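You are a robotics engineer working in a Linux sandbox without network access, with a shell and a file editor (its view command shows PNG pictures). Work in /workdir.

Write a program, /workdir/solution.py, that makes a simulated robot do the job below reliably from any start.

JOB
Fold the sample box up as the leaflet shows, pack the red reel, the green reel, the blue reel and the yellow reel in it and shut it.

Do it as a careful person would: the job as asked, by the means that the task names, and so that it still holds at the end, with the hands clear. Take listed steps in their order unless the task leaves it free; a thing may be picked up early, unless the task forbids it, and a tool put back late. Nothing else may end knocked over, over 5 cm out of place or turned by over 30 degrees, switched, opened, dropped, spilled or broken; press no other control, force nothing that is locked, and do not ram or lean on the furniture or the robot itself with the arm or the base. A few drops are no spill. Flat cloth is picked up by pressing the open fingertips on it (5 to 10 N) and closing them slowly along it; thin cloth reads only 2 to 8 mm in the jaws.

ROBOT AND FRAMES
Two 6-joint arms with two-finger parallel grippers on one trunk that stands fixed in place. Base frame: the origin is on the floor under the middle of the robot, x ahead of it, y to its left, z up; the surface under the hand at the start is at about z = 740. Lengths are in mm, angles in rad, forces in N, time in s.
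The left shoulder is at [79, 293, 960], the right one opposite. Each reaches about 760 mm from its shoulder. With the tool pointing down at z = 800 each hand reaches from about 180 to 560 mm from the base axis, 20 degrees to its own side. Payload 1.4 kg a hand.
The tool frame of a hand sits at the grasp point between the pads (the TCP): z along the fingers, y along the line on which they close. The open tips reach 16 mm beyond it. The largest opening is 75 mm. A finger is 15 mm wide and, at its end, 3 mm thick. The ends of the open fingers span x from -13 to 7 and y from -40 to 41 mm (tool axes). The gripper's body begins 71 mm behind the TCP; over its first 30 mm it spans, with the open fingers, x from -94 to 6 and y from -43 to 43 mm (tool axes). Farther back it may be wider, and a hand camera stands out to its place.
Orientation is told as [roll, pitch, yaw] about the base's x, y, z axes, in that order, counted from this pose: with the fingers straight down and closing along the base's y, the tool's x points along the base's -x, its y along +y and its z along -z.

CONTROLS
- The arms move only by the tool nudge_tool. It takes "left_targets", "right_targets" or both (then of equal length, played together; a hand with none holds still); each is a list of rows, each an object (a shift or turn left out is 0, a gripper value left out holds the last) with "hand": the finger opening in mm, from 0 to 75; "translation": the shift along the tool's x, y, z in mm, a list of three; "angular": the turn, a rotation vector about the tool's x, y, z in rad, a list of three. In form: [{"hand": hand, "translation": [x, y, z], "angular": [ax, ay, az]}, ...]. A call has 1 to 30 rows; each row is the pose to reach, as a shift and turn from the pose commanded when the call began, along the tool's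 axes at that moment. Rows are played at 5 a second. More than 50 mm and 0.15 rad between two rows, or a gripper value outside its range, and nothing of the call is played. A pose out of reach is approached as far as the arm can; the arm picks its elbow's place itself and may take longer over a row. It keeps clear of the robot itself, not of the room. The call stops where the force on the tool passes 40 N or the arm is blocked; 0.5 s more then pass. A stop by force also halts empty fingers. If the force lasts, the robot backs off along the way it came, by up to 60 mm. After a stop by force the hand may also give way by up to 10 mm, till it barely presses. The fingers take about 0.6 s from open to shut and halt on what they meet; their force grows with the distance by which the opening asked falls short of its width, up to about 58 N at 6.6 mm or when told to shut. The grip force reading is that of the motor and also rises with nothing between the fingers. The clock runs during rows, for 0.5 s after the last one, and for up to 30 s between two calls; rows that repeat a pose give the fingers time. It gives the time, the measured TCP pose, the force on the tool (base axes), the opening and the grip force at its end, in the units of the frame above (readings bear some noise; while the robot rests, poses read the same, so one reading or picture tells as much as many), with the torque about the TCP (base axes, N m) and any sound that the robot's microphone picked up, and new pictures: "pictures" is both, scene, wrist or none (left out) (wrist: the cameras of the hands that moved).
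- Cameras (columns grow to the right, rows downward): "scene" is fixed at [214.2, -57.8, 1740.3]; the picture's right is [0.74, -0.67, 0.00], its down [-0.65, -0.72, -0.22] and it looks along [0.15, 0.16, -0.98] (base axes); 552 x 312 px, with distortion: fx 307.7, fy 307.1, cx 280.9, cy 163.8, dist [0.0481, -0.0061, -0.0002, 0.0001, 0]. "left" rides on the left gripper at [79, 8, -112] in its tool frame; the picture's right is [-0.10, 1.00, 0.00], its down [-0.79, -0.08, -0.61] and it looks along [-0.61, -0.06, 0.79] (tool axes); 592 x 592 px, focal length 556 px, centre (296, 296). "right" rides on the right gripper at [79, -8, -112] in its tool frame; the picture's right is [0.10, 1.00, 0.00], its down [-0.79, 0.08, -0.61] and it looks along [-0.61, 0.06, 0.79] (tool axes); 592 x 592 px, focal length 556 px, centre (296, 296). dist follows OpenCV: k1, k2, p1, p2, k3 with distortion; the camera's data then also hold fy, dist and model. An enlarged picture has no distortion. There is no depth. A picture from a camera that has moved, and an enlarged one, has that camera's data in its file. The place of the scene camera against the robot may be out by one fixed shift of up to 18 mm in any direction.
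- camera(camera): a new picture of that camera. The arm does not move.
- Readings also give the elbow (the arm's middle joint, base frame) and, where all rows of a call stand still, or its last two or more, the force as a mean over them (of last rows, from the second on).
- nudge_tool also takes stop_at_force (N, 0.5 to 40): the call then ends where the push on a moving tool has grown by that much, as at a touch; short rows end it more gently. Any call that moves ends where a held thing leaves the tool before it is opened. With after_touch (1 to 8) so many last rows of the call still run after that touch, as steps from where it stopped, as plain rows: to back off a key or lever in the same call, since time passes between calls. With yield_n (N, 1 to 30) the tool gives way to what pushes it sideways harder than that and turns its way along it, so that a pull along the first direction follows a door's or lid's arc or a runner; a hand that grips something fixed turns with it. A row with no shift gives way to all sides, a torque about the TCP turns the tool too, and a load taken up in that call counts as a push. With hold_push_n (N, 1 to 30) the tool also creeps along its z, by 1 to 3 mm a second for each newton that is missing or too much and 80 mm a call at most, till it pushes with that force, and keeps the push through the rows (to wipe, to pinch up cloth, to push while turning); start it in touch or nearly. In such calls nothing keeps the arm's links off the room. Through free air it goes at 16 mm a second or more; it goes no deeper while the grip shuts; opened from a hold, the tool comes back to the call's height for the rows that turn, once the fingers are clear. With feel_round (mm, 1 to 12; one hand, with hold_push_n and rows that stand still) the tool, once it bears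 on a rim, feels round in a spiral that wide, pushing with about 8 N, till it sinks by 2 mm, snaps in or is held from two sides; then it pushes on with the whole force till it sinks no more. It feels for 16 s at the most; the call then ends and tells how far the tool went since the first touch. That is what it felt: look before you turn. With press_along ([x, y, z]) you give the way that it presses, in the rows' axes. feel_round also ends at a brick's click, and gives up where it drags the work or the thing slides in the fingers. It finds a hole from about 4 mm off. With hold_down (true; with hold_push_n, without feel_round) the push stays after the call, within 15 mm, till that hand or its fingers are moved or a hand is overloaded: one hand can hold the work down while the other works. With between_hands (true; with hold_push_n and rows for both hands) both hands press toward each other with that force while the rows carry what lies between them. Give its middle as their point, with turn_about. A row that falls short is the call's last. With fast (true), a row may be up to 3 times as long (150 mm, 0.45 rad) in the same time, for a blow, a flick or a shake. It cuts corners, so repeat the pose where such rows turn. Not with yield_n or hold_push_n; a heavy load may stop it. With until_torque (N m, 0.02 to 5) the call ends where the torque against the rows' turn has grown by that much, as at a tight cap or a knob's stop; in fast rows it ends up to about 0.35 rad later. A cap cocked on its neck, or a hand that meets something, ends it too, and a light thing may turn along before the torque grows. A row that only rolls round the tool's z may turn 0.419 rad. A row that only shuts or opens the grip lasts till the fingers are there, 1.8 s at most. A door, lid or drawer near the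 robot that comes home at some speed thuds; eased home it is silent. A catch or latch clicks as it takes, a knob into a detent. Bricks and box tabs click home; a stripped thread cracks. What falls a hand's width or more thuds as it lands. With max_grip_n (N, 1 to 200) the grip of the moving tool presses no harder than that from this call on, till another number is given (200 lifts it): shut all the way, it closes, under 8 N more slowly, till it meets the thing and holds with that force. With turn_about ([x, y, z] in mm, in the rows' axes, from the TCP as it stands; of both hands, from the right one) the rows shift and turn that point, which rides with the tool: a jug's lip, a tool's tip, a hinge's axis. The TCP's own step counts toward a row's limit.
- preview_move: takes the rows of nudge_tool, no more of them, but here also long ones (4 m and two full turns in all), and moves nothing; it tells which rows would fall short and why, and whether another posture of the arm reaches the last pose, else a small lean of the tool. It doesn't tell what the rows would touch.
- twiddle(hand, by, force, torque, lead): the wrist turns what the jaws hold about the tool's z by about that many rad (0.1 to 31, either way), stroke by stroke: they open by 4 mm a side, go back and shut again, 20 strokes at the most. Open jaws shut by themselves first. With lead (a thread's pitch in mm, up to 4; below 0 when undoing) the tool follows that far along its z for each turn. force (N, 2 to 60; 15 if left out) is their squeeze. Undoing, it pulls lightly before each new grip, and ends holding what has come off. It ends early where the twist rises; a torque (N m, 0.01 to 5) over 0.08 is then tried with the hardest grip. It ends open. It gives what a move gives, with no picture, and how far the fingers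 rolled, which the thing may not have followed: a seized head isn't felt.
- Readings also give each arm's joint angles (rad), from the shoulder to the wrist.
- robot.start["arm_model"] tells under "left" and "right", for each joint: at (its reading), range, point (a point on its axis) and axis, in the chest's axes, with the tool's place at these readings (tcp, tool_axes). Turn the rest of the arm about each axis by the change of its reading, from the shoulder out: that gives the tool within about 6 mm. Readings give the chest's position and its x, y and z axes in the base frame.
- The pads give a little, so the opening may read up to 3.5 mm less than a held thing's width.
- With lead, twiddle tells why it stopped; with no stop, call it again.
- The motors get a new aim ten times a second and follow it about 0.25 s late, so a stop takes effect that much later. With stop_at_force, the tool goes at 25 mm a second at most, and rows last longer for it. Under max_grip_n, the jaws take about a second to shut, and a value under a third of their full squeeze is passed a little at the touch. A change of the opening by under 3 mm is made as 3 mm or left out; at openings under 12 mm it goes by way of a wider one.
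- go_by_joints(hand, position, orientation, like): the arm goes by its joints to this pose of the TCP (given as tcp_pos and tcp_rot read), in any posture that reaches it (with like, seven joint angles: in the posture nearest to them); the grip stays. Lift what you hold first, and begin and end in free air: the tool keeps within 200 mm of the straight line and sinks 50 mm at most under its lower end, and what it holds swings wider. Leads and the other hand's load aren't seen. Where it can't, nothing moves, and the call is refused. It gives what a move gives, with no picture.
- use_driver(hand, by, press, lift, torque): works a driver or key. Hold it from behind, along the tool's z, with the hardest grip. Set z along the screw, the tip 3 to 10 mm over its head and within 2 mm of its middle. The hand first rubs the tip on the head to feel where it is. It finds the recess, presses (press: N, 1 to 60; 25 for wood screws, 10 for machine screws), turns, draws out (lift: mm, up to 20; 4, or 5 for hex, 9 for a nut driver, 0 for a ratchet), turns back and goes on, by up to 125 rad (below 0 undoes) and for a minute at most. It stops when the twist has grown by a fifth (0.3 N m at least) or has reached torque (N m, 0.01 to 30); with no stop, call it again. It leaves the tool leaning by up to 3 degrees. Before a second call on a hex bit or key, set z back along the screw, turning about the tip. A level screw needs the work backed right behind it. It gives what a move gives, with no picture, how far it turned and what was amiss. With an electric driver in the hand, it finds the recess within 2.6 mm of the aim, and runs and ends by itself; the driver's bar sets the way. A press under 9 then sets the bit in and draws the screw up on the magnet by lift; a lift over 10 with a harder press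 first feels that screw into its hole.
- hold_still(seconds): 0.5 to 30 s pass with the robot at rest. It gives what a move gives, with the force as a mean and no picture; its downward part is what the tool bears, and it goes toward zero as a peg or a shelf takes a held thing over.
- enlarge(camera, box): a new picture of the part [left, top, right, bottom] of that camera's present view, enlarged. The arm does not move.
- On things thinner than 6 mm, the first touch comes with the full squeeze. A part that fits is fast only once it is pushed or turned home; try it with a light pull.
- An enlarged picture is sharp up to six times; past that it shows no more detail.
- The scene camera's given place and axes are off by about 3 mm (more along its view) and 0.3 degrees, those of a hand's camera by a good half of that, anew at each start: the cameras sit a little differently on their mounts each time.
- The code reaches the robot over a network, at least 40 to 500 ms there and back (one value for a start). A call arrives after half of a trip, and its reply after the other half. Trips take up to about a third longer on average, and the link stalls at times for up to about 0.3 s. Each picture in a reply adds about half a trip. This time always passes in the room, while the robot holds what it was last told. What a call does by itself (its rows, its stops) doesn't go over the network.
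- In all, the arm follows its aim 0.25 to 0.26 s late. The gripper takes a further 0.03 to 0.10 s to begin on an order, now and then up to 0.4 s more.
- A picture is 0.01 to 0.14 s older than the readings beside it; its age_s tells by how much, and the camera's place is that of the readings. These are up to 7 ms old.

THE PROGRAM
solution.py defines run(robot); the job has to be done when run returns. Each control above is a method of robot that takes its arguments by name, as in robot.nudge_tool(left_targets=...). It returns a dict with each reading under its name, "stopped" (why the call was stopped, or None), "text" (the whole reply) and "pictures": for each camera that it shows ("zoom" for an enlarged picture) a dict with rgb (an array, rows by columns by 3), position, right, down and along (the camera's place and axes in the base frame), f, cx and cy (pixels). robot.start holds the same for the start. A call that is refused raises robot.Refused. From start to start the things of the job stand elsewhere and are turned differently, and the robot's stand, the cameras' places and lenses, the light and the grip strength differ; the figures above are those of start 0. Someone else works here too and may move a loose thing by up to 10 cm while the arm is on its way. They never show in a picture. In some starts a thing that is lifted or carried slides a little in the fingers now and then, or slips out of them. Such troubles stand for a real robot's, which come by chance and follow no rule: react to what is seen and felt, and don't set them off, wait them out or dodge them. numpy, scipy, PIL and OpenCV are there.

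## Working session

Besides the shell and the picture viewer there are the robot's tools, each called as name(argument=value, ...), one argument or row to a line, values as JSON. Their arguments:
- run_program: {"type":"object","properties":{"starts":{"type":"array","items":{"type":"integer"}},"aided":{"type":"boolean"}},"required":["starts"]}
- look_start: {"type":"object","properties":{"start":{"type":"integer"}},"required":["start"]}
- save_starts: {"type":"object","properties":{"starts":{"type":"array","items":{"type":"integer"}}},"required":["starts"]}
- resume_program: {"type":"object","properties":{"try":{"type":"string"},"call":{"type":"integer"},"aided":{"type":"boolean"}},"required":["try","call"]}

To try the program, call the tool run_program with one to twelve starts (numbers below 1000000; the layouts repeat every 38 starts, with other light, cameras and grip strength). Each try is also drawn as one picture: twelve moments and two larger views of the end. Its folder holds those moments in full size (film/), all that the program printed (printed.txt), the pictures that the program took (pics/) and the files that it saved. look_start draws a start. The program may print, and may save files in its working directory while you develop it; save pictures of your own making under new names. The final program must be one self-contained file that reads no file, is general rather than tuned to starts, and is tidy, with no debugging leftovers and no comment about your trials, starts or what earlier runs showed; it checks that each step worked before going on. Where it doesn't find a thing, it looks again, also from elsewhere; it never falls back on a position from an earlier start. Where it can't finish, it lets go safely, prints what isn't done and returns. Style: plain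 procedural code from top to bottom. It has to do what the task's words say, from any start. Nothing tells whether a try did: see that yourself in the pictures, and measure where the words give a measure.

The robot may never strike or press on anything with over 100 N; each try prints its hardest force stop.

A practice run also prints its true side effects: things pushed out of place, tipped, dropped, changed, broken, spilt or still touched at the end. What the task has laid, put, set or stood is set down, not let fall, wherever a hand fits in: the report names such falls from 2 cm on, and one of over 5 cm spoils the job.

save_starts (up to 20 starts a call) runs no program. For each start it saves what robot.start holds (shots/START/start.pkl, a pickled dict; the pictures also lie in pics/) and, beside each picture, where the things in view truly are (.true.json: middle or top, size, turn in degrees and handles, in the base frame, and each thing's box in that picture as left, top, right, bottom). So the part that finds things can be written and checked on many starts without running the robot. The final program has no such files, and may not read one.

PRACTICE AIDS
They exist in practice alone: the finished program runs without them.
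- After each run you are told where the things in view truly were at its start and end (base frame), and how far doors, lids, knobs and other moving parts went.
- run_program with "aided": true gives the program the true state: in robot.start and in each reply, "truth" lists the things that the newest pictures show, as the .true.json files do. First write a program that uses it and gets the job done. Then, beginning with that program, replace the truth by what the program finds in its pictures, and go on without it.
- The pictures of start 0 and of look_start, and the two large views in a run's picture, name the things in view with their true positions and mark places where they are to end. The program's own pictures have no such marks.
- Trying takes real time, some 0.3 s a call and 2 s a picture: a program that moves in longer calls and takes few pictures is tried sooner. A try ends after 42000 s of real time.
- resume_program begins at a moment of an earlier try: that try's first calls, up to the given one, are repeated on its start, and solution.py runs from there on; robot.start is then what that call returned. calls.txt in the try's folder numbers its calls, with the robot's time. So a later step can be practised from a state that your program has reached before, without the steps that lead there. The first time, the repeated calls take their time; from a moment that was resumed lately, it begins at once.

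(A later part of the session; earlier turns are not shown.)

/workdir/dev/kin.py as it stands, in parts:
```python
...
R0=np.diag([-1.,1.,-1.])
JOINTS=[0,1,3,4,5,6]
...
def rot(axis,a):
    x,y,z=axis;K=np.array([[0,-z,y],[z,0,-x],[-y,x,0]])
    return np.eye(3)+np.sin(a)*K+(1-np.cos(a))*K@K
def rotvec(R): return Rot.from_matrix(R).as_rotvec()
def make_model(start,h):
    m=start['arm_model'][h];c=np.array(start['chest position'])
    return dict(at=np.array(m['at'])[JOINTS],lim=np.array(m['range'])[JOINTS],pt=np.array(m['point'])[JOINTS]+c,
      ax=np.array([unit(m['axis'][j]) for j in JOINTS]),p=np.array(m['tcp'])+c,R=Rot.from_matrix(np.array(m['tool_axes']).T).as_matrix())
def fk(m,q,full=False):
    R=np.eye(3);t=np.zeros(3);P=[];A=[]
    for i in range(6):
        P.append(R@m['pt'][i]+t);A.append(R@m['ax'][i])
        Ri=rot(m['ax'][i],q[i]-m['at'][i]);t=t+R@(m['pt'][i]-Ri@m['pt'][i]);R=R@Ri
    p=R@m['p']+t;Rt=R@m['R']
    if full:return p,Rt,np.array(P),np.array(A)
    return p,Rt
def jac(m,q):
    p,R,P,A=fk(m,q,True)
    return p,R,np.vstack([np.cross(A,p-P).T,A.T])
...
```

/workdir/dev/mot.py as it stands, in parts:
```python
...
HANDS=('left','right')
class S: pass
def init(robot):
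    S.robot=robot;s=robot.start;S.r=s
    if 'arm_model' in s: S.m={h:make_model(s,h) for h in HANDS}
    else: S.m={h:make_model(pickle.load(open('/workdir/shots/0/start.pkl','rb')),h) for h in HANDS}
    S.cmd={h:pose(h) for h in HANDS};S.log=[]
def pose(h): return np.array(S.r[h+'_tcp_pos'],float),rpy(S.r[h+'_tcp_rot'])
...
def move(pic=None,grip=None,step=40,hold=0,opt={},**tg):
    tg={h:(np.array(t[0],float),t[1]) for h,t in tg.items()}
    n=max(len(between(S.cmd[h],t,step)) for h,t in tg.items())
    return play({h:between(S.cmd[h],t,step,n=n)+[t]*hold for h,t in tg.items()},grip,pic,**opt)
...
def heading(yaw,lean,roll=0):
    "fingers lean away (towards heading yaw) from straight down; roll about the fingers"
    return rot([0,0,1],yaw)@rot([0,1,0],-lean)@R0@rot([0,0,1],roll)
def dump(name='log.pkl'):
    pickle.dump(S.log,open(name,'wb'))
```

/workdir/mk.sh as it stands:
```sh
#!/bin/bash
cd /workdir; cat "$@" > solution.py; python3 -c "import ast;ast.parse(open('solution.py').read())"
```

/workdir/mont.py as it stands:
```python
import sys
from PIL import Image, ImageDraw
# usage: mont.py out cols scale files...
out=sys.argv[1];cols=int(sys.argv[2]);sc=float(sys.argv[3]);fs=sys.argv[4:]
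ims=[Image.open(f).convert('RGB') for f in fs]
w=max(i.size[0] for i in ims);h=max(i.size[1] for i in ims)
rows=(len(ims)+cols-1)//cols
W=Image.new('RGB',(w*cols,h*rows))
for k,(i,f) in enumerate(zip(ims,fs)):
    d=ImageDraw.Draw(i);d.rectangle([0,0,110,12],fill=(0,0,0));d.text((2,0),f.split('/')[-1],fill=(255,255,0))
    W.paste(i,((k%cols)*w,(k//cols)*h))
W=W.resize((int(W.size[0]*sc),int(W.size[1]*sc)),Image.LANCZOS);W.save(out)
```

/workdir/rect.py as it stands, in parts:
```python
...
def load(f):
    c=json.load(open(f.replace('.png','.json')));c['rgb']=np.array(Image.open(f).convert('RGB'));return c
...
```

View /workdir/pics/a.png

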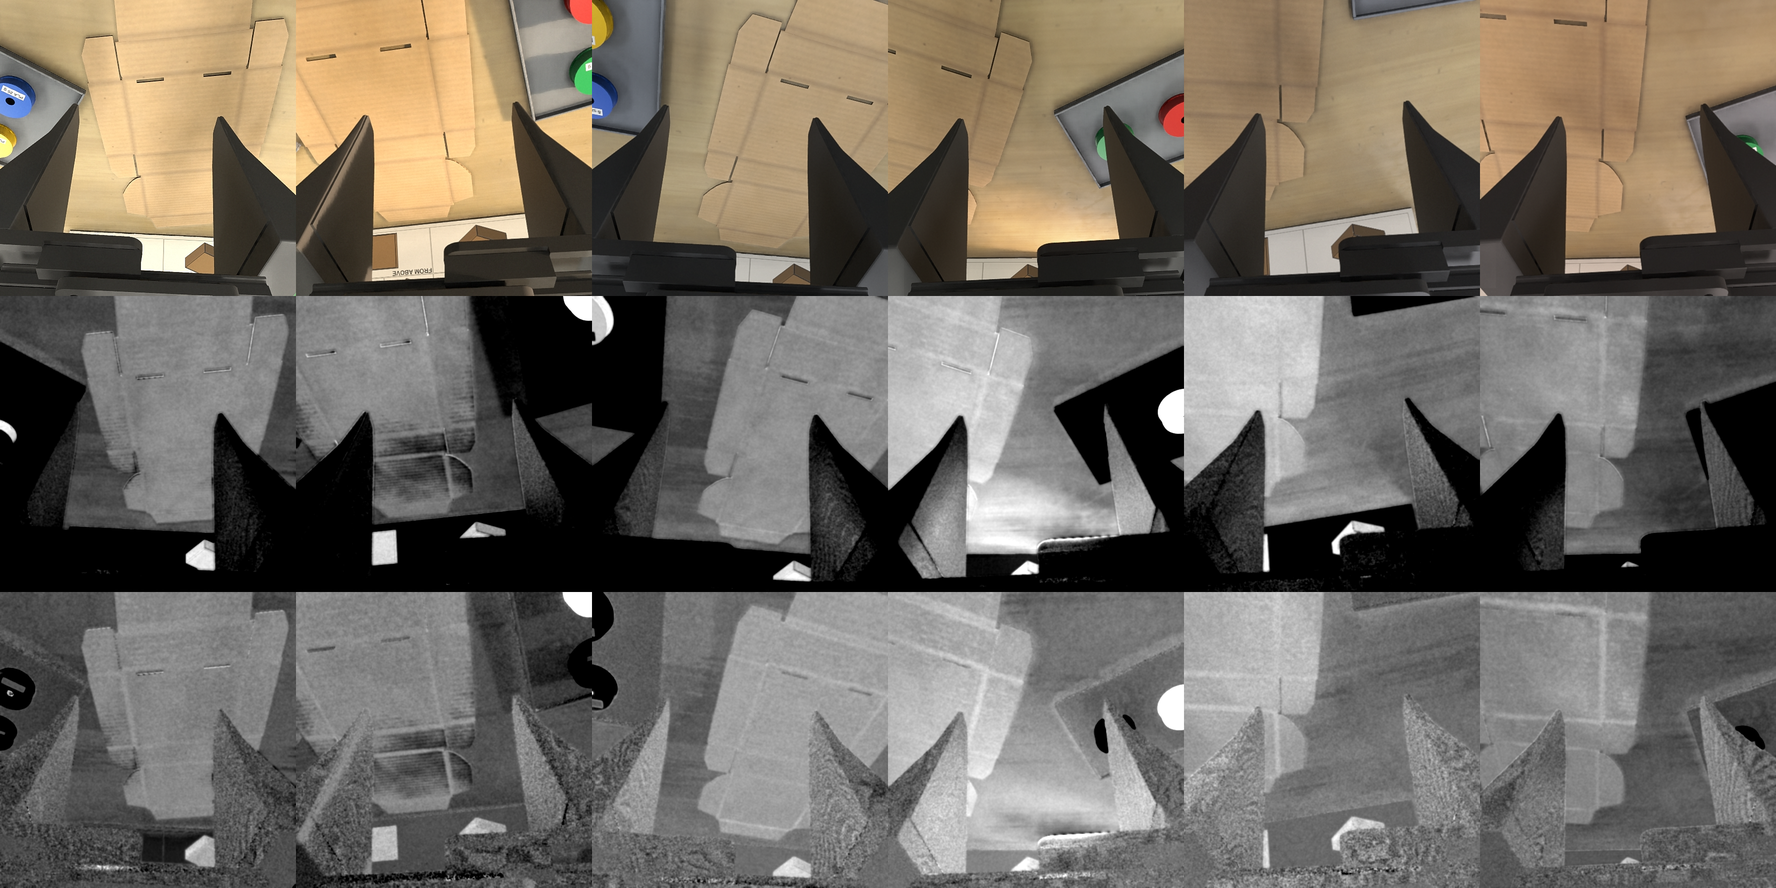

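```bash
cd /workdir; cat > dev/vis.py <<'EOF'
import cv2
from scipy.optimize import least_squares
from scipy.ndimage import map_coordinates
TABLE=740.;CARD=2.8
# name: parent, a point of the hinge, its axis, cut edges (card on the left hand when walked along)
def mirrored(panel,name_of):
    parent,at,axis,cuts=panel
    return name_of(parent),(at[0],-at[1]),(-axis[0],axis[1]),[[(u,-v) for u,v in reversed(c)] for c in cuts]
def both(cuts): return cuts+[[(u,-v) for u,v in reversed(c)] for c in cuts]
PANELS={
 'base':(None,(0,0),(1,0),both([[(-67,26.3),(-67,62.7),(-62.1,62.7),(-62.1,26.3),(-67,26.3)]])),
 'front':('base',(-71.6,0),(0,1),both([[(-76,81.8),(-119,81.8)]])),
 'top':('front',(-119.7,0),(0,1),both([[(-120,78.2),(-126,78.2)]])),
 'inner':('top',(-126.4,0),(0,1),both([[(-127,78.2),(-170.7,75.3),(-170.7,61),(-173.9,59.5),(-173.9,28.5),(-170.7,27),(-170.7,0)]])),
 'back':('base',(71.5,0),(0,-1),both([[(119,80.8),(72,80.8)]])),
 'lid':('back',(119.6,0),(0,-1),both([[(250.7,76.8),(244,76.8)]])),
 'tuck':('lid',(250.7,0),(0,-1),both([[(290.2,0),(290.2,60.3),(251,71.5)]])),
 'side+':('base',(0,81.5),(1,0),[[(67.7,128.1),(-67.7,128.1)]]),
 'fear+':('side+',(-68.2,0),(0,1),[[(-68.5,126.4),(-107,126.4),(-127,116.2),(-127,83.9),(-68.5,83.9)]]),
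 'bear+':('side+',(68.2,0),(0,-1),[[(68.5,84.1),(122.6,84.1),(122.6,117),(103.5,126.4),(68.5,126.4)]]),
 'wing+':('lid',(0,76.9),(1,0),[[(243.5,77.5),(229,115.8),(168.5,115.8),(155,108.5),(139.5,98),(131,90),(126.5,83),(125,77.5)]]),
}
for _n in [n for n in PANELS if n.endswith('+')]:
    PANELS[_n[:-1]+'-']=mirrored(PANELS[_n],lambda n:n.replace('+','-'))
def panel_frame(name,ang):
    parent,at,axis,_=PANELS[name]
    if parent is None:return np.eye(3),np.zeros(3)
    R,t=panel_frame(parent,ang);a=np.array([*at,0.]);Ri=rot([*axis,0.],np.radians(ang.get(name,0.)))
    return R@Ri,t+R@(a-Ri@a)
def cut_points(name,step=3.):
    P=[];T=[]
    for c in PANELS[name][3]:
        for a,b in zip(c,c[1:]):
            a=np.array([*a,0.]);b=np.array([*b,0.]);L=np.linalg.norm(b-a);n=max(1,int(L/step))
            P+=[a+(b-a)*(i+.5)/n for i in range(n)];T+=[(b-a)/L]*n
    T=np.array(T);return np.array(P),np.cross(T,[0,0,1.])
def flat_edges(names=PANELS):
    e=[cut_points(n) for n in names]
    return np.vstack([p for p,_ in e])+[0,0,CARD/2],np.vstack([n for _,n in e])
def box_frame(b): return rot([0,0,1],b[2]),np.array([b[0],b[1],TABLE+CARD/2])
def cam_pose(c): return np.array(c['position'],float),Rot.from_matrix(np.column_stack([c['right'],c['down'],c['along']])).as_matrix()
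def project(c,P,pose=None):
    p,R=pose or cam_pose(c);d=(P-p)@R;z=np.maximum(d[...,2],1.);x=d[...,0]/z;y=d[...,1]/z
    if c.get('dist') is not None:
        k1,k2,p1,p2,k3=c['dist'];r2=x*x+y*y;g=1+k1*r2+k2*r2*r2+k3*r2**3
        x,y=x*g+2*p1*x*y+p2*(r2+2*x*x),y*g+p1*(r2+2*y*y)+2*p2*x*y
    return np.stack([c['f']*x+c['cx']-.5,c.get('fy',c['f'])*y+c['cy']-.5],-1)
def edge_maps(c,blur):
    rgb=np.asarray(c['rgb']).astype(np.float32)
    l=np.log(cv2.GaussianBlur(rgb,(0,0),blur)+8);L=l[...,1]
    l=np.log(cv2.GaussianBlur(rgb,(0,0),max(blur,1.5))+8);C=l[...,0]-1.45*l[...,1]+.45*l[...,2]
    g=cv2.GaussianBlur(rgb,(0,0),1.);warm=((g[...,0]>1.15*g[...,2])&(g[...,1]>55)&(g[...,0]>.98*g[...,1])).astype(np.uint8)
    ok=cv2.morphologyEx(warm,cv2.MORPH_CLOSE,cv2.getStructuringElement(cv2.MORPH_ELLIPSE,(19,19)))
    ok=cv2.erode(ok,np.ones((7,7)),borderValue=0).astype(np.float32)
    out=[]
    for X,k in((L,blur/.03),(C,max(blur,1.5)/.012)):
        out+=[cv2.Sobel(X,cv2.CV_32F,1,0)*k/8*ok,cv2.Sobel(X,cv2.CV_32F,0,1)*k/8*ok]
    return np.stack(out+[ok],-1)
def pixel_normals(c,P,N,pose=None):
    q=project(c,P,pose);T=np.cross([0,0,1.],N)
    t=project(c,P+T,pose)-q;n=np.stack([t[:,1],-t[:,0]],-1);n/=np.linalg.norm(n,axis=1,keepdims=True)+1e-9
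    return q,n*np.sign(((project(c,P+N,pose)-q)*n).sum(1))[:,None]
def response(g,n):
    a=-(g[...,0]*n[...,0]+g[...,1]*n[...,1]);b=-(g[...,2]*n[...,0]+g[...,3]*n[...,1])
    return a/(1+np.abs(a)*.5)+.6*b/(1+np.abs(b))
def sample(M,q):
    return np.concatenate([cv2.remap(np.ascontiguousarray(M[...,k:k+4]),q[...,0].astype(np.float32),q[...,1].astype(np.float32),cv2.INTER_LINEAR).reshape(*q.shape[:2],-1) for k in(0,4)],-1)
def snap(M,q,n,reach):
    s=np.arange(-reach,reach+.01,.5);g=sample(M,q[:,None]+s[None,:,None]*n[:,None])
    r=response(g,n[:,None]);k=np.argmax(r*(1-.3*(s/reach)**2),1);i=np.arange(len(q))
    good=(r[i,k]>.35)&(k>0)&(k<len(s)-1)&(g[:,len(s)//2,4]>.9);k=np.clip(k,1,len(s)-2)
    a,b,c=r[i,k-1],r[i,k],r[i,k+1];d=np.clip(.25*(a-c)/np.minimum(a-2*b+c,-1e-6),-.5,.5)
    return q+(s[k]+d)[:,None]*n,good*np.minimum(b,1.),g[:,len(s)//2,4]>.9
def turned(pose,x):
    return pose[0]+x[:3],pose[1]@Rot.from_rotvec(x[3:6]).as_matrix()
def coarse_camera(c,P,N,pose,span=70,rolls=np.radians(np.arange(-6,6.1,1.5))):
    M=edge_maps(c,2.5);H,W=M.shape[:2];best=(-1e9,)
    d=np.arange(-span,span+1,3);DX,DY=[a.ravel() for a in np.meshgrid(d,d)]
    for roll in rolls:
        ps=turned(pose,np.array([0,0,0,0,0,roll]));q,n=pixel_normals(c,P[::2],N[::2],ps)
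        k=(q[:,0]>-span)&(q[:,0]<W+span)&(q[:,1]>-span)&(q[:,1]<H+span);q=q[k];n=n[k]
        x=(q[:,0]-c['cx'])/c['f'];y=(q[:,1]-c['cy'])/c['f']
        X=q[:,0]+DX[:,None]*(1+x*x)+DY[:,None]*x*y;Y=q[:,1]+DY[:,None]*(1+y*y)+DX[:,None]*x*y
        sc=response(M[np.clip(Y+.5,0,H-1).astype(int),np.clip(X+.5,0,W-1).astype(int)],n).sum(1);j=np.argmax(sc)
        if sc[j]>best[0]:best=(sc[j],turned(ps,np.array([0,0,0,DY[j]/c['f'],-DX[j]/c['f'],0])))
    return best[1]
def fit_camera(c,P,N,pose,sig=(10,.05),reaches=(14,10,7,5,3,2.5)):
    x=np.zeros(6);prior=np.array([sig[0]]*3+[sig[1]]*3);maps={}
    for reach in reaches:
        b=2. if reach>6 else 1.
        if b not in maps:maps[b]=edge_maps(c,b)
        q,n=pixel_normals(c,P,N,turned(pose,x));t,w,seen=snap(maps[b],q,n,reach);k=w>0
        f=lambda x:np.r_[((project(c,P[k],turned(pose,x))-t[k])*n[k]).sum(1)*w[k],x/prior]
        s=least_squares(f,x,loss='soft_l1' if reach>6 else 'cauchy',f_scale=reach/4,x_scale=prior);x=s.x
    e=f(x)[:-6]/w[k]
    return turned(pose,x),dict(n=int((np.abs(e)<1.5).sum()),seen=int(seen.sum()),rms=float(np.sqrt(np.mean(np.minimum(e*e,4)))),info=s.jac.T@s.jac,k=k,t=t,nn=n,w=w)
def draw(c,P,pose=None,col=(255,0,0),im=None):
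    im=np.array(c['rgb']).copy() if im is None else im
    for x,y in project(c,P,pose):
        if abs(x)<5000 and abs(y)<5000:cv2.circle(im,(int(x*16+.5),int(y*16+.5)),14,col,-1,cv2.LINE_AA,4)
    return im
EOF
cat > dev/load.py <<'EOF'
import os
for _f in ('kin','mot','vis'): exec(open(f'/workdir/dev/{_f}.py').read())
from PIL import Image
np.set_printoptions(precision=2,suppress=True,linewidth=170)
def tile(ims,cols,sc,out='pics/a.png'):
    h=max(i.shape[0] for i in ims);w=max(i.shape[1] for i in ims);W=Image.new('RGB',(w*cols,h*((len(ims)+cols-1)//cols)))
    for k,i in enumerate(ims):W.paste(Image.fromarray(i),((k%cols)*w,(k//cols)*h))
    W.resize((int(W.size[0]*sc),int(W.size[1]*sc)),Image.LANCZOS).save(out)
EOF
cat > dev/t4.py <<'EOF'
exec(open('dev/load.py').read())
import time
log=pickle.load(open('runs/005_start0/log.pkl','rb'))
Rb,tb=box_frame([408.3,40.4,np.radians(11.8)]);P,N=flat_edges();P=P@Rb.T+tb;N=N@Rb.T
ims=[];out=[]
for cmd,r in log:
    for h,c in r.get('pictures',{}).items():
        if h=='scene':continue
        t0=time.time();p0=cam_pose(c);p1=coarse_camera(c,P,N,p0);p2,i=fit_camera(c,P,N,p1)
        tp=np.array(r[h+'_tcp_pos']);loc=p0[1].T@(tp-p0[0]);tt=p2[0]+p2[1]@loc
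        print(h[0],np.array(r[h+'_joint angles'])[JOINTS],'dtcp',tt-tp,'dR',np.degrees(rotvec(p2[1]@p0[1].T)),i['n'],i['seen'],'%.2f'%i['rms'],np.sqrt(np.diag(np.linalg.inv(i['info'])))[:3].round(1))
        ims.append(draw(c,P,p2));out.append((h,r,c,p2,i))
pickle.dump(out,open('dev/cal0.pkl','wb'))
tile(ims[3:9]+ims[17:23],4,.75)
EOF
python3 dev/t4.py
```

```text
l [ 0.63  0.5   1.38  1.25  1.57 -0.01] dtcp [ 0.67  0.46 -2.46] dR [-0.38  0.09 -1.15] 339 352 0.43 [0.6 0.7 0.4]
l [ 0.64  0.63  1.47  1.02  1.57 -0.01] dtcp [ 0.97  2.08 -1.92] dR [-0.33  0.14 -1.13] 205 234 0.56 [0.5 0.8 0.7]
l [ 0.64  0.86  1.29  0.98  1.57 -0.  ] dtcp [2.11 3.33 1.57] dR [ 0.55  0.68 -1.31] 97 121 0.65 [1.  0.9 1.9]
l [ 0.89  0.58  1.61  0.95  1.57 -0.01] dtcp [ 2.93  3.54 -2.59] dR [ 0.07  0.51 -1.34] 190 202 0.58 [0.8 0.9 0.4]
l [ 0.39  0.71  1.36  1.06  1.57 -0.01] dtcp [ 0.71 -0.06 -0.03] dR [-0.61  0.2  -1.26] 133 210 0.72 [1.9 1.8 1.5]
l [ 0.7   0.64  1.53  0.99  1.57 -0.53] dtcp [ 1.68  2.39 -2.68] dR [-0.27  0.39 -1.19] 183 198 0.57 [0.5 0.7 1. ]
l [0.59 0.64 1.52 0.99 1.57 0.53] dtcp [ 0.21  1.85 -1.67] dR [-0.67  0.35 -1.43] 175 219 0.63 [0.5 1.1 0.5]
l [0.63 0.25 2.35 0.15 1.57 0.  ] dtcp [ 0.85  2.85 -1.14] dR [ 0.31  0.02 -1.59] 216 331 0.78 [0.3 0.3 0.7]
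l [ 0.64  0.77  1.36  1.3   1.57 -0.01] dtcp [ 3.73  0.25 -2.29] dR [-0.53  0.38 -0.88] 176 212 0.54 [1.4 1.6 0.8]
l [ 0.64  0.92  1.26  1.16  1.57 -0.01] dtcp [ 4.03  2.29 -1.6 ] dR [-1.18  1.18 -0.94] 52 65 0.64 [3.2 2.  1.2]
l [ 0.74  0.47  2.08  0.22  1.62 -0.9 ] dtcp [ 0.47  4.61 -0.32] dR [ 0.77 -0.01 -1.44] 157 180 0.64 [0.6 0.4 1.6]
l [0.54 0.47 2.07 0.23 1.54 0.9 ] dtcp [-4.21 -2.96 16.26] dR [ 1.12  4.78 -1.09] 81 194 0.93 [0.3 1.2 2.1]
l [ 0.75  0.56  1.68  0.6   1.6  -1.45] dtcp [ 1.43  2.29 -2.45] dR [ 0.59  0.5  -1.73] 181 193 0.62 [1.2 1.  0.6]
l [0.54 0.56 1.68 0.61 1.54 1.46] dtcp [-1.43  2.79 -1.45] dR [ 0.04  0.44 -1.82] 232 246 0.61 [0.5 0.5 0.4]
l [0.64 0.64 1.49 1.   1.56 0.01] dtcp [ 1.07  2.44 -1.98] dR [-0.44  0.14 -1.08] 188 223 0.57 [0.5 0.8 0.8]
r [0.77 0.73 1.   1.4  1.57 0.  ] dtcp [-4.16 11.66 -3.05] dR [ 2.17 -4.22  0.47] 365 382 0.51 [0.6 0.8 0.4]
r [0.77 0.86 1.09 1.19 1.57 0.01] dtcp [-4.45 10.89 -1.46] dR [ 1.99 -4.23  0.56] 223 231 0.57 [0.8 1.1 0.9]
r [0.77 1.13 0.79 1.22 1.57 0.01] dtcp [-5.87 10.23  1.73] dR [ 1.1  -4.    0.88] 109 121 0.71 [1.6 1.4 2.8]
r [ 1.02  0.79  1.28  1.09  1.57 -0.01] dtcp [-6.31 12.4  -3.95] dR [ 2.84 -3.61  0.42] 156 164 0.63 [1.5 0.9 0.7]
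r [ 0.52  0.96  0.91  1.26  1.57 -0.  ] dtcp [-2.93  8.79 -0.65] dR [ 1.44 -4.41  0.82] 211 217 0.54 [1.3 0.4 0.7]
r [0.72 0.84 1.17 1.13 1.57 0.53] dtcp [-3.71  9.8  -2.01] dR [ 1.96 -4.13  0.73] 194 233 0.71 [0.3 0.6 0.3]
r [ 0.82  0.85  1.16  1.15  1.57 -0.54] dtcp [-2.98 11.21 -4.62] dR [ 2.85 -3.44  0.74] 148 212 0.54 [1.  1.2 1.6]
r [ 0.78  0.41  2.12  0.22  1.56 -0.01] dtcp [-5.85  9.6   5.82] dR [ 2.18 -4.16  0.61] 222 338 0.76 [0.3 0.2 0.3]
r [ 0.78  1.2   0.7   1.43  1.58 -0.  ] dtcp [-6.34 12.76  6.42] dR [-1.56 -4.86  0.24] 55 117 0.79 [4.  3.1 4.6]
r [0.69 0.63 1.81 0.32 1.53 0.91] dtcp [-1.91 13.85 13.86] dR [-0.14 -1.84 -0.61] 146 279 1.19 [0.7 1.3 0.8]
r [ 0.86  0.62  1.81  0.32  1.6  -0.91] dtcp [-5.17  7.43  8.87] dR [ 1.9  -3.6   0.36] 125 204 0.50 [0.4 0.5 1.1]
r [0.68 0.75 1.37 0.72 1.55 1.47] dtcp [-6.39  9.7   5.89] dR [ 1.53 -4.13  0.69] 226 272 0.64 [0.4 0.4 0.5]
r [ 0.87  0.75  1.38  0.73  1.59 -1.47] dtcp [-6.66  9.85  6.29] dR [ 2.07 -3.97  0.13] 146 229 0.68 [2.5 1.4 1.1]
r [ 0.78  0.87  1.09  1.18  1.58 -0.01] dtcp [-5.21 11.98 -1.52] dR [ 1.99 -4.26  0.86] 210 223 0.59 [0.8 1.  0.9]
r [ 0.47 -0.01  2.16  0.6   1.26 -0.65] dtcp [-1.83  6.49  6.29] dR [ 0.78 -5.01  0.16] 390 472 0.59 [0.5 0.3 0.8]
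l [ 0.48  0.    2.16  0.6   1.26 -0.65] dtcp [ 0.2   1.38 -1.05] dR [ 0.06 -0.56 -1.29] 281 299 0.51 [1.  0.7 0.9]
r [0.51 0.35 1.95 0.68 1.44 0.52] dtcp [-2.86  7.39  2.27] dR [ 1.4  -4.67  0.68] 247 253 0.64 [0.4 0.6 0.7]
l [ 0.56  0.05  2.12  0.57  1.27 -0.58] dtcp [ 0.42  2.31 -1.07] dR [ 0.13 -0.47 -1.42] 243 260 0.48 [0.9 0.6 0.8]
r [ 0.72  0.21  2.15  0.62  1.48 -1.66] dtcp [-2.81 10.28  6.2 ] dR [ 2.11 -4.21  0.47] 223 259 0.51 [1.  0.4 0.8]
l [ 0.56  0.05  2.12  0.57  1.27 -0.58] dtcp [ 0.37  1.72 -1.17] dR [ 0.16 -0.49 -1.37] 243 261 0.55 [0.9 0.8 0.9]
```

View /workdir/pics/a.png

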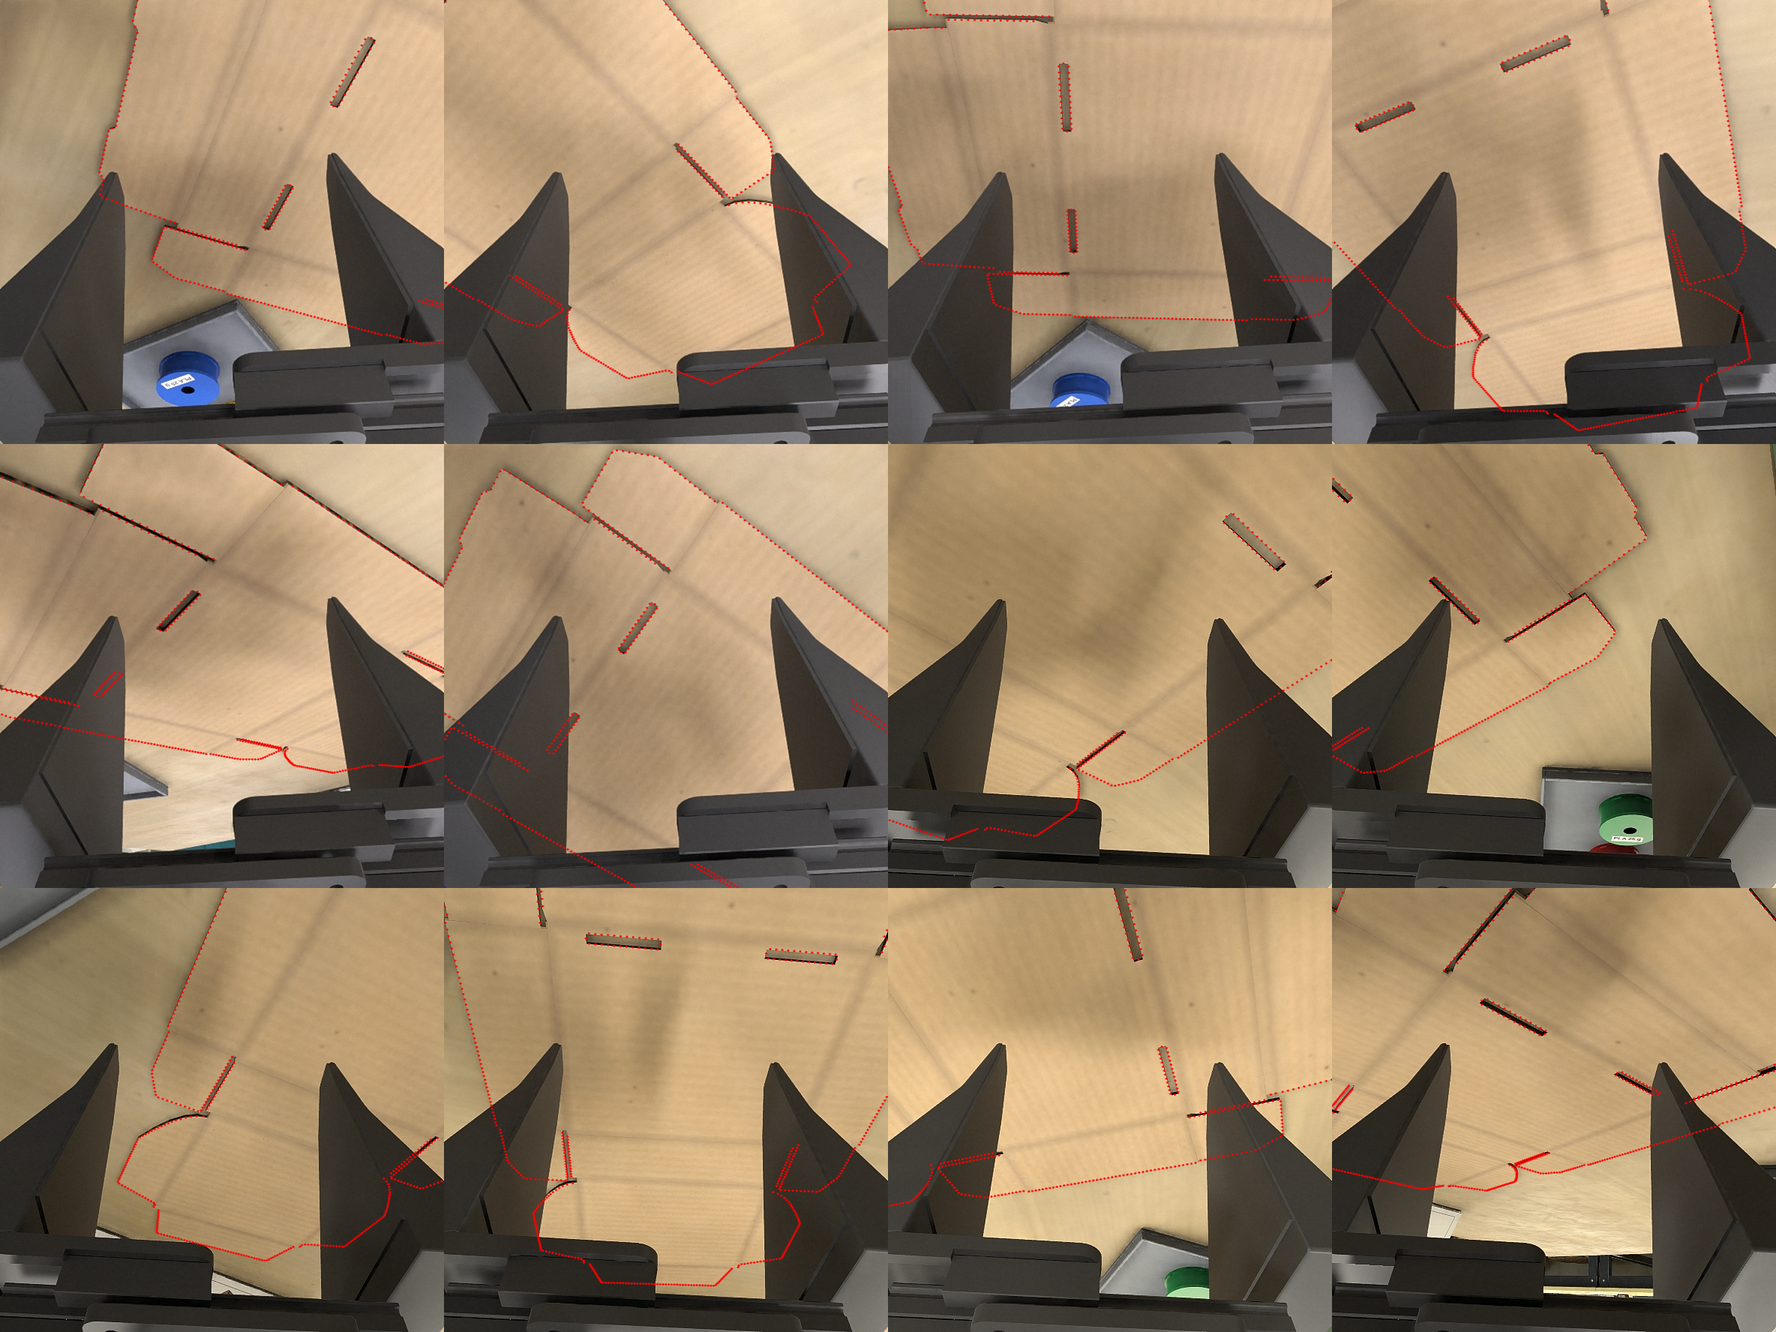

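```bash
cd /workdir; cat > dev/t5.py <<'EOF'
exec(open('dev/load.py').read())
out=pickle.load(open('dev/cal0.pkl','rb'))
st=pickle.load(open('shots/0/start.pkl','rb'))
Rb,tb=box_frame([408.3,40.4,np.radians(11.8)]);P,N=flat_edges();P=P@Rb.T+tb;N=N@Rb.T
def grav(m,q):
    p,R,Pj,A=fk(m,q,True)
    pts=[(Pj[1]+Pj[2])/2,(Pj[2]+Pj[3])/2,Pj[4],Pj[5]+R[:,2]*30];ms=[1.3,1.0,.8,.9];frm=[1,2,3,5]
    tau=np.zeros(6)
    for x,ma,f in zip(pts,ms,frm):
        for j in range(f+1):tau[j]+=A[j]@np.cross(x-Pj[j],[0,0,-9.81*ma])/1000
    return tau
for H in HANDS:
  m=make_model(st,H)
  V=[(r,c,p2,i) for h,r,c,p2,i in out if h==H and i['n']>.62*i['seen']]
  for mode in ('off','off+sag'):
    def pred(x,r,c):
        q=np.array(r[H+'_joint angles'])[JOINTS];p,R=fk(m,q);q2=q+x[:6]
        if mode!='off':q2=q2+x[12:18]*grav(m,q)
        p2,R2=fk(m,q2);D=R2@R.T;cp,cR=cam_pose(c)
        return turned((p2+D@(cp-p),D@cR),np.r_[D@cR@x[6:9],x[9:12]])
    sig=np.r_[[.05]*6,[2]*3,[.004]*3,[.003]*3,[.02]*3]
    def f(x):
        e=[x/sig]
        for r,c,p2,i in V:
            k=i['k'];e.append(((project(c,P[k],pred(x,r,c))-i['t'][k])*i['nn'][k]).sum(1)*i['w'][k]*.3)
        return np.concatenate(e)
    s=least_squares(f,np.zeros(18),loss='soft_l1',f_scale=1,x_scale=sig);x=s.x
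    print(H,mode,'off',np.degrees(x[:6]),'cam',x[6:9],np.degrees(x[9:12]),'sag',np.degrees(x[12:]),s.cost)
    if mode=='off+sag':
      for r,c,p2,i in V:
        pp=pred(x,r,c);p0=cam_pose(c);loc=p0[1].T@(np.array(r[H+'_tcp_pos'])-p0[0]);k=i['k']
        e=((project(c,P[k],pp)-i['t'][k])*i['nn'][k]).sum(1)
        print('   ',(p2[0]+p2[1]@loc)-(pp[0]+pp[1]@loc),np.degrees(rotvec(p2[1]@pp[1].T)),'%.1f'%np.sqrt(np.median(e*e)),grav(m,np.array(r[H+'_joint angles'])[JOINTS]))
EOF
python3 dev/t5.py
```

```text
left off off [-0.51  1.12  0.07 -0.86 -0.51 -1.89] cam [ 0.94  3.48 -4.38] [ 0.03 -0.4  -0.08] sag [0. 0. 0. 0. 0. 0.] 562.0579337048503
left off+sag off [-0.52 -1.17  0.42 -0.92 -0.56 -1.92] cam [ 0.36 -0.37  0.85] [ 0.24 -0.19 -0.06] sag [0.   0.1  0.   1.02 0.62 0.  ] 440.67408178666733
    [-1.39 -1.79 -0.29] [ 0.23 -0.25  0.32] 0.4 [ 0.    9.91  5.75  0.33  0.   -0.  ]
    [-0.91 -0.53  0.56] [ 0.23 -0.26  0.34] 0.6 [ 0.   10.68  5.54  0.33  0.   -0.  ]
    [0.24 0.28 4.86] [1.07 0.16 0.15] 1.6 [ 0.   12.03  5.43  0.31  0.   -0.  ]
    [ 0.55  1.69 -0.4 ] [0.6  0.01 0.12] 5.0 [ 0.   10.15  5.36  0.3   0.   -0.  ]
    [-0.54 -3.2   2.8 ] [ 0.02 -0.12  0.21] 6.6 [ 0.   11.24  5.59  0.33 -0.   -0.  ]
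    [-0.8   0.43 -0.06] [0.2  0.03 0.27] 1.6 [ 0.   10.54  5.38  0.28  0.   -0.  ]
    [-1.05 -0.75  0.51] [0.15 0.03 0.02] 0.7 [ 0.   10.56  5.39  0.28  0.    0.  ]
    [ 0.84 -0.38 -0.56] [ 0.08 -0.17  0.  ] 0.8 [ 0.    6.94  4.79  0.97 -0.   -0.  ]
    [ 0.74 -1.08  1.55] [0.78 0.06 0.3 ] 1.2 [ 0.   11.    4.95 -0.22 -0.    0.  ]
    [1.41 0.25 2.24] [-0.13  0.76  0.34] 1.9 [ 0.   11.9   5.03 -0.05 -0.    0.  ]
    [-0.53  1.44  0.95] [ 0.16 -0.25  0.04] 0.7 [ 0.    8.92  5.01  0.96 -0.03  0.  ]
    [-0.05 -0.34 -0.14] [ 0.09  0.34 -0.26] 0.8 [ 0.   10.37  5.77  0.83 -0.02  0.  ]
    [-0.37 -0.62  0.69] [ 0.26  0.3  -0.21] 0.8 [ 0.   10.37  5.73  0.8   0.02 -0.  ]
    [-0.79 -0.19  0.48] [ 0.12 -0.26  0.4 ] 0.6 [ 0.   10.69  5.51  0.33  0.   -0.  ]
    [-0.17 -1.06 -0.6 ] [-0.05 -0.04  0.18] 0.5 [ 0.    6.08  6.06  0.95  0.17 -0.  ]
    [-0.04 -0.41 -0.47] [-0.03 -0.03  0.07] 0.3 [ 0.    6.53  6.08  0.99  0.16 -0.  ]
    [-0.09 -1.02 -0.56] [-0.   -0.06  0.11] 0.4 [ 0.    6.54  6.09  0.99  0.16 -0.  ]
right off off [ 1.27  0.44 -0.95 -1.49  0.66 -0.09] cam [ 4.08 -9.2  -4.15] [-2.26 -0.74 -0.22] sag [0. 0. 0. 0. 0. 0.] 1197.5269677475212
right off+sag off [ 1.52 -6.15  3.27 -4.12  1.    0.6 ] cam [ 1.93 -7.73  4.17] [-0.81 -0.25 -0.17] sag [-0.    0.27 -0.03  0.83  3.75 -0.  ] 638.2354351608619
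    [-0.12  2.4  -1.99] [-0.17 -0.14 -0.39] 1.0 [ 0.   11.56  5.75  0.32  0.    0.  ]
    [-0.45  0.72 -0.25] [-0.21 -0.31 -0.3 ] 0.9 [ 0.   12.29  5.72  0.33  0.    0.  ]
    [-2.5  -2.06  3.85] [-0.86 -0.34 -0.01] 1.0 [ 0.   13.58  5.74  0.32  0.    0.  ]
    [-0.26  4.33 -2.89] [-0.4  -0.23 -0.47] 1.7 [ 0.   11.72  5.55  0.28  0.    0.  ]
    [-2.13 -2.9   0.96] [ 0.34 -0.2  -0.03] 2.4 [ 0.   12.87  5.76  0.32 -0.   -0.  ]
    [-0.03 -1.34 -0.86] [ 0.37  0.06 -0.12] 1.1 [ 0.   12.1   5.62  0.29  0.   -0.  ]
    [ 0.51  2.27 -4.1 ] [ 0.08  0.08 -0.15] 1.9 [ 0.   12.12  5.63  0.28  0.    0.  ]
    [-2.23  1.46  0.21] [-0.64 -0.17  0.15] 3.1 [0.   8.54 5.06 0.97 0.01 0.  ]
    [-2.29 -3.44  0.86] [ 0.79 -0.77  0.38] 2.8 [ 0.   11.92  6.01  0.82  0.01  0.  ]
    [-2.89  1.18  0.88] [-0.66 -1.73 -0.81] 2.0 [ 0.   11.9   5.97  0.8  -0.01 -0.  ]
    [-1.19  1.77 -0.37] [-0.27 -0.39 -0.02] 1.1 [ 0.   12.33  5.72  0.33 -0.   -0.  ]
    [0.09 1.23 3.72] [-0.96  0.06 -0.11] 1.2 [0.   6.   6.08 0.95 0.16 0.  ]
    [-0.65 -1.08  0.81] [0.41 0.4  0.24] 1.2 [0.   8.36 5.41 0.6  0.07 0.  ]
    [-3.2   4.99  1.  ] [-0.94 -0.51 -0.4 ] 1.8 [ 0.    7.05  5.25  0.6   0.05 -0.  ]
```

```bash
cd /workdir; cat > dev/aid.py <<'EOF'
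S.fix={h:(np.zeros(3),np.eye(3)) for h in HANDS}
def true_box():
    for t in S.r.get('truth',[]):
        if t['name']=='sample box': S.box=[t['centre'][0],t['centre'][1],np.radians(t['yaw']+90)]
def locate(h,names=PANELS):
    c=S.robot.camera(camera=h)['pictures'][h]
    Rb,tb=box_frame(S.box);P,N=flat_edges(names);P=P@Rb.T+tb;N=N@Rb.T
    p0=cam_pose(c);p2,i=fit_camera(c,P,N,coarse_camera(c,P,N,p0))
    tp=pose(h)[0];D=p2[1]@p0[1].T;S.fix[h]=(p2[0]+D@(tp-p0[0])-tp,D)
    print('locate',h,S.fix[h][0].round(1),np.degrees(rotvec(D)).round(1),i['n'],i['seen'])
def B(u,v,z):
    Rb,tb=box_frame(S.box);return Rb@np.array([u,v,0.])+[tb[0],tb[1],TABLE+z]
def BR(R): return box_frame(S.box)[0]@R
def aim(h,p,R,tip):
    d,D=S.fix[h];return np.asarray(p,float)-R@np.asarray(tip,float)-d,D.T@R
def where(h,tip):
    p,R=pose(h);d,D=S.fix[h];Rb,tb=box_frame(S.box);return Rb.T@(p+d+D@R@np.asarray(tip,float)-[tb[0],tb[1],TABLE])
def rep(tag,h,tip):
    p,R=pose(h);print(tag,h[0],'t',S.r['t'],'tip',where(h,tip).round(1),'p-cmd',(p-S.cmd[h][0]).round(1),'F',S.r[h+'_force'],'o',S.r[h+'_opening'],S.r.get('sound',''),end='');angles()
def Rx(a):return rot([1,0,0],a)
def Ry(a):return rot([0,1,0],a)
def Rz(a):return rot([0,0,1],a)
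ONLY=None
def angles(r=None):
    out=[]
    for t in (r or S.r).get('truth',[]):
        if 'now' in t and t['name'].startswith('sample box') and abs(t['now'])>.6: out.append(''.join(w[0] for w in t['name'].split()[2:])+f"={t['now']:.0f}")
        if t['name']=='sample box': out.append(f"box={t['centre']},{t['yaw']},t{t['tilt']}")
    print('  |',' '.join(out))
EOF
cat > dev/e2.py <<'EOF'
def run(robot):
    init(robot);true_box()
    move(left=(B(0,200,160),BR(heading(-1.3,.3))),right=(B(-20,-130,100),BR(Rx(.35)@R0)),hold=2,grip={'left':0,'right':60})
    locate('right')
    move(left=(B(0,90,110),BR(heading(-1.3,.3))),hold=2)
    locate('left')
    robot.camera(camera='scene')
    TL=(2,0,16);RL=BR(heading(-1.3,.5))
    move(left=aim('left',B(0,50,20),RL,TL),hold=1);rep('above','left',TL)
    move(left=aim('left',B(0,50,-15),RL,TL),step=8,hold=1);rep('down','left',TL)
    TR=(2,-30,16);RR=BR(Rx(.35)@R0)
    def go(v,z,tag,pic=None,step=6):
        move(pic,right=aim('right',B(0,v,z),RR,TR),hold=1,step=step);rep(tag,'right',TR)
    go(-145,20,'above',step=30)
    go(-145,-8,'down','wrist')
    go(-130,-8,'slide')
    go(-118,-8,'slide','wrist')
    go(-115,2,'lift')
    go(-115,12,'lift','wrist')
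    go(-112,22,'lift')
    go(-105,32,'lift','wrist')
    go(-140,32,'off','wrist')
    robot.camera(camera='scene')
    S.r=robot.hold_still(seconds=5);rep('wait','right',TR)
    dump()
EOF
./mk.sh dev/kin.py dev/mot.py dev/vis.py dev/aid.py dev/e2.py
```

```text
(no output)
```

run_program(
  starts=[7],
  aided=true,
)

```text
start 7: the program ran to its end; ended at 30 s after 18 calls; force stops 0; side effects: sample box is still touched; picture: runs/006_start7/film.png
truly, at the start (base frame, mm): sample box middle [306.0, -21.0, 741.0], turned -90.0 degrees; reel middle [336.0, 304.0, 754.0], turned 93.0 degrees; sample box inside top [307.0, -21.0, 743.0], turned -90.0 degrees; reel middle [246.0, 299.0, 754.0], turned 93.0 degrees; reel middle [303.0, -382.0, 754.0], turned -19.0 degrees; reel middle [332.0, -297.0, 754.0], turned -19.0 degrees; sample box left side middle [305.0, 85.0, 741.0], turned to -0.0 degrees (shut 90.0, open 0.0); sample box right back ear middle [401.0, -126.0, 741.0], turned to 0.0 degrees (shut 90.0, open 0.0); sample box right side middle [306.0, -126.0, 741.0], turned to -0.0 degrees (shut 90.0, open 0.0); sample box left back ear middle [400.0, 85.0, 741.0], turned to 0.0 degrees (shut 90.0, open 0.0); sample box left front ear middle [207.0, 84.0, 741.0], turned to -0.0 degrees (shut 90.0, open 0.0); sample box back wall middle [401.0, -20.0, 741.0], turned to -0.0 degrees (shut 90.0, open 0.0); sample box right lid wing middle [495.0, -115.0, 741.0], turned to 0.0 degrees (shut 90.0, open 0.0); sample box right front ear middle [209.0, -127.0, 741.0], turned to -0.0 degrees (shut 90.0, open 0.0); sample box front wall middle [210.0, -21.0, 741.0], turned to -0.0 degrees (shut 90.0, open 0.0); second sample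 tray middle [318.0, -340.0, 746.0], turned -19.0 degrees
truly, at the end (base frame, mm): sample box middle [307.0, -23.0, 741.0], turned -90.0 degrees; reel middle [336.0, 304.0, 754.0], turned 93.0 degrees; sample box inside top [308.0, -23.0, 743.0], turned -90.0 degrees; reel middle [246.0, 299.0, 754.0], turned 93.0 degrees; reel middle [303.0, -382.0, 754.0], turned -19.0 degrees; reel middle [332.0, -297.0, 754.0], turned -19.0 degrees; sample box left side middle [306.0, 83.0, 742.0], turned to 0.0 degrees (shut 90.0, open 0.0); sample box right side middle [307.0, -128.0, 742.0], turned to -0.0 degrees (shut 90.0, open 0.0); sample box left back ear middle [401.0, 83.0, 742.0], turned to 0.0 degrees (shut 90.0, open 0.0); sample box right back ear middle [403.0, -128.0, 742.0], turned to 0.0 degrees (shut 90.0, open 0.0); sample box right front ear middle [210.0, -129.0, 742.0], turned to 0.0 degrees (shut 90.0, open 0.0); sample box left front ear middle [209.0, 82.0, 742.0], turned to 0.0 degrees (shut 90.0, open 0.0); sample box back wall middle [402.0, -22.0, 741.0], turned to 0.0 degrees (shut 90.0, open 0.0); sample box front wall middle [211.0, -23.0, 742.0], turned to 0.0 degrees (shut 90.0, open 0.0); sample box wall top middle [184.0, -23.0, 742.0], turned to -0.0 degrees (shut 90.0, open 0.0); sample box inner wall middle [157.0, -24.0, 742.0], turned to -0.0 degrees (shut 90.0, open 0.0)
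truly, parts that move: sample box left side turns from 90 (shut) to 0 (open) degrees: -0 at the start, -0 to -0 on the way, 0 at the end; sample box right back ear turns from 90 (shut) to 0 (open) degrees: 0 at the start, 0 to 0 on the way, 0 at the end; sample box right side turns from 90 (shut) to 0 (open) degrees: -0 at the start, -0 to -0 on the way, -0 at the end; sample box left back ear turns from 90 (shut) to 0 (open) degrees: 0 at the start, 0 to 0 on the way, 0 at the end; sample box left front ear turns from 90 (shut) to 0 (open) degrees: -0 at the start, -0 to -0 on the way, 0 at the end; sample box back wall turns from 90 (shut) to 0 (open) degrees: -0 at the start, -0 to -0 on the way, 0 at the end; sample box right lid wing turns from 90 (shut) to 0 (open) degrees: 0 at the start, 0 to 0 on the way, 0 at the end; sample box right front ear turns from 90 (shut) to 0 (open) degrees: -0 at the start, -0 to -0 on the way, 0 at the end
locate right [ 0.6 -0.2  0.7] [-1.1  1.  -2.4] 203 220
locate left [ 0.1 -1.6 -2.2] [-1.1 -0.1  0.6] 280 285
above l t 8.0 tip [ 4.3 49.5 26.1] p-cmd [ 4.  -0.5  6.1] F [3.1, -0.9, 0.8] o 0.0   | box=[306.0, -21.0, 741.0],-90.0,t0
down l t 9.9 tip [ 4.8 48.1  1.3] p-cmd [ 4.5 -1.9 16.3] F [-1.7, 4.6, 12.3] o 0.0   | box=[306.0, -22.0, 741.0],-90.0,t0
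above r t 11.2 tip [  -3.2 -146.4   19.9] p-cmd [-3.2 -1.2 -0.3] F [-2.3, 0.4, 2.0] o 60.0   | box=[306.0, -22.0, 741.0],-90.0,t0
down r t 13.1 tip [   1.7 -144.7    1.3] p-cmd [1.6 0.4 9.2] F [-1.9, -0.6, 7.9] o 60.0   | box=[306.0, -22.0, 741.0],-90.0,t0
slide r t 14.6 tip [   1.1 -142.4    1.6] p-cmd [  1.3 -11.7   9. ] F [-2.3, -7.0, 11.2] o 60.0   | box=[306.0, -22.0, 741.0],-90.0,t0
slide r t 15.9 tip [   0.8 -141.9    1.5] p-cmd [  1.  -22.1   7.8] F [-2.5, -8.0, 13.3] o 60.4   | box=[306.0, -22.0, 741.0],-90.0,t0
lift r t 17.2 tip [  -3.4 -127.5    2.7] p-cmd [ -3.5 -11.3  -0.4] F [-3.2, -3.1, 3.2] o 60.0   | box=[306.0, -22.0, 741.0],-90.0,t0
lift r t 18.5 tip [  -5.3 -127.6    4.3] p-cmd [ -5.1 -11.3  -8.9] F [0.0, -1.8, -3.3] o 60.0   | box=[306.0, -22.0, 741.0],-90.0,t0
lift r t 19.9 tip [  -2.2 -117.5   16.3] p-cmd [-2.1 -5.  -6.1] F [0.4, -1.0, -2.9] o 60.0   | box=[306.0, -22.0, 741.0],-90.0,t0
lift r t 21.3 tip [  -2.4 -110.2   25.8] p-cmd [-2.3 -4.8 -6.6] F [-0.1, -1.1, -2.6] o 60.0   | box=[307.0, -22.0, 741.0],-90.0,t0
off r t 23.5 tip [   1.  -139.    28.8] p-cmd [ 1.   1.2 -3.4] F [2.5, 2.5, -1.6] o 60.0   | box=[307.0, -22.0, 741.0],-90.0,t0
wait r t 29.6 tip [   0.9 -139.5   28.8] p-cmd [ 0.9  0.7 -3.4] F [1.9, 1.5, -1.1] o 60.0   | box=[307.0, -23.0, 741.0],-90.0,t0
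```

```bash
cd /workdir; P=runs/006_start7/pics; python3 mont.py pics/a.png 3 .9 $(ls $P/*_right.png | tail -5) $(ls $P/*_scene.png | tail -1)
```

```text
(no output)
```

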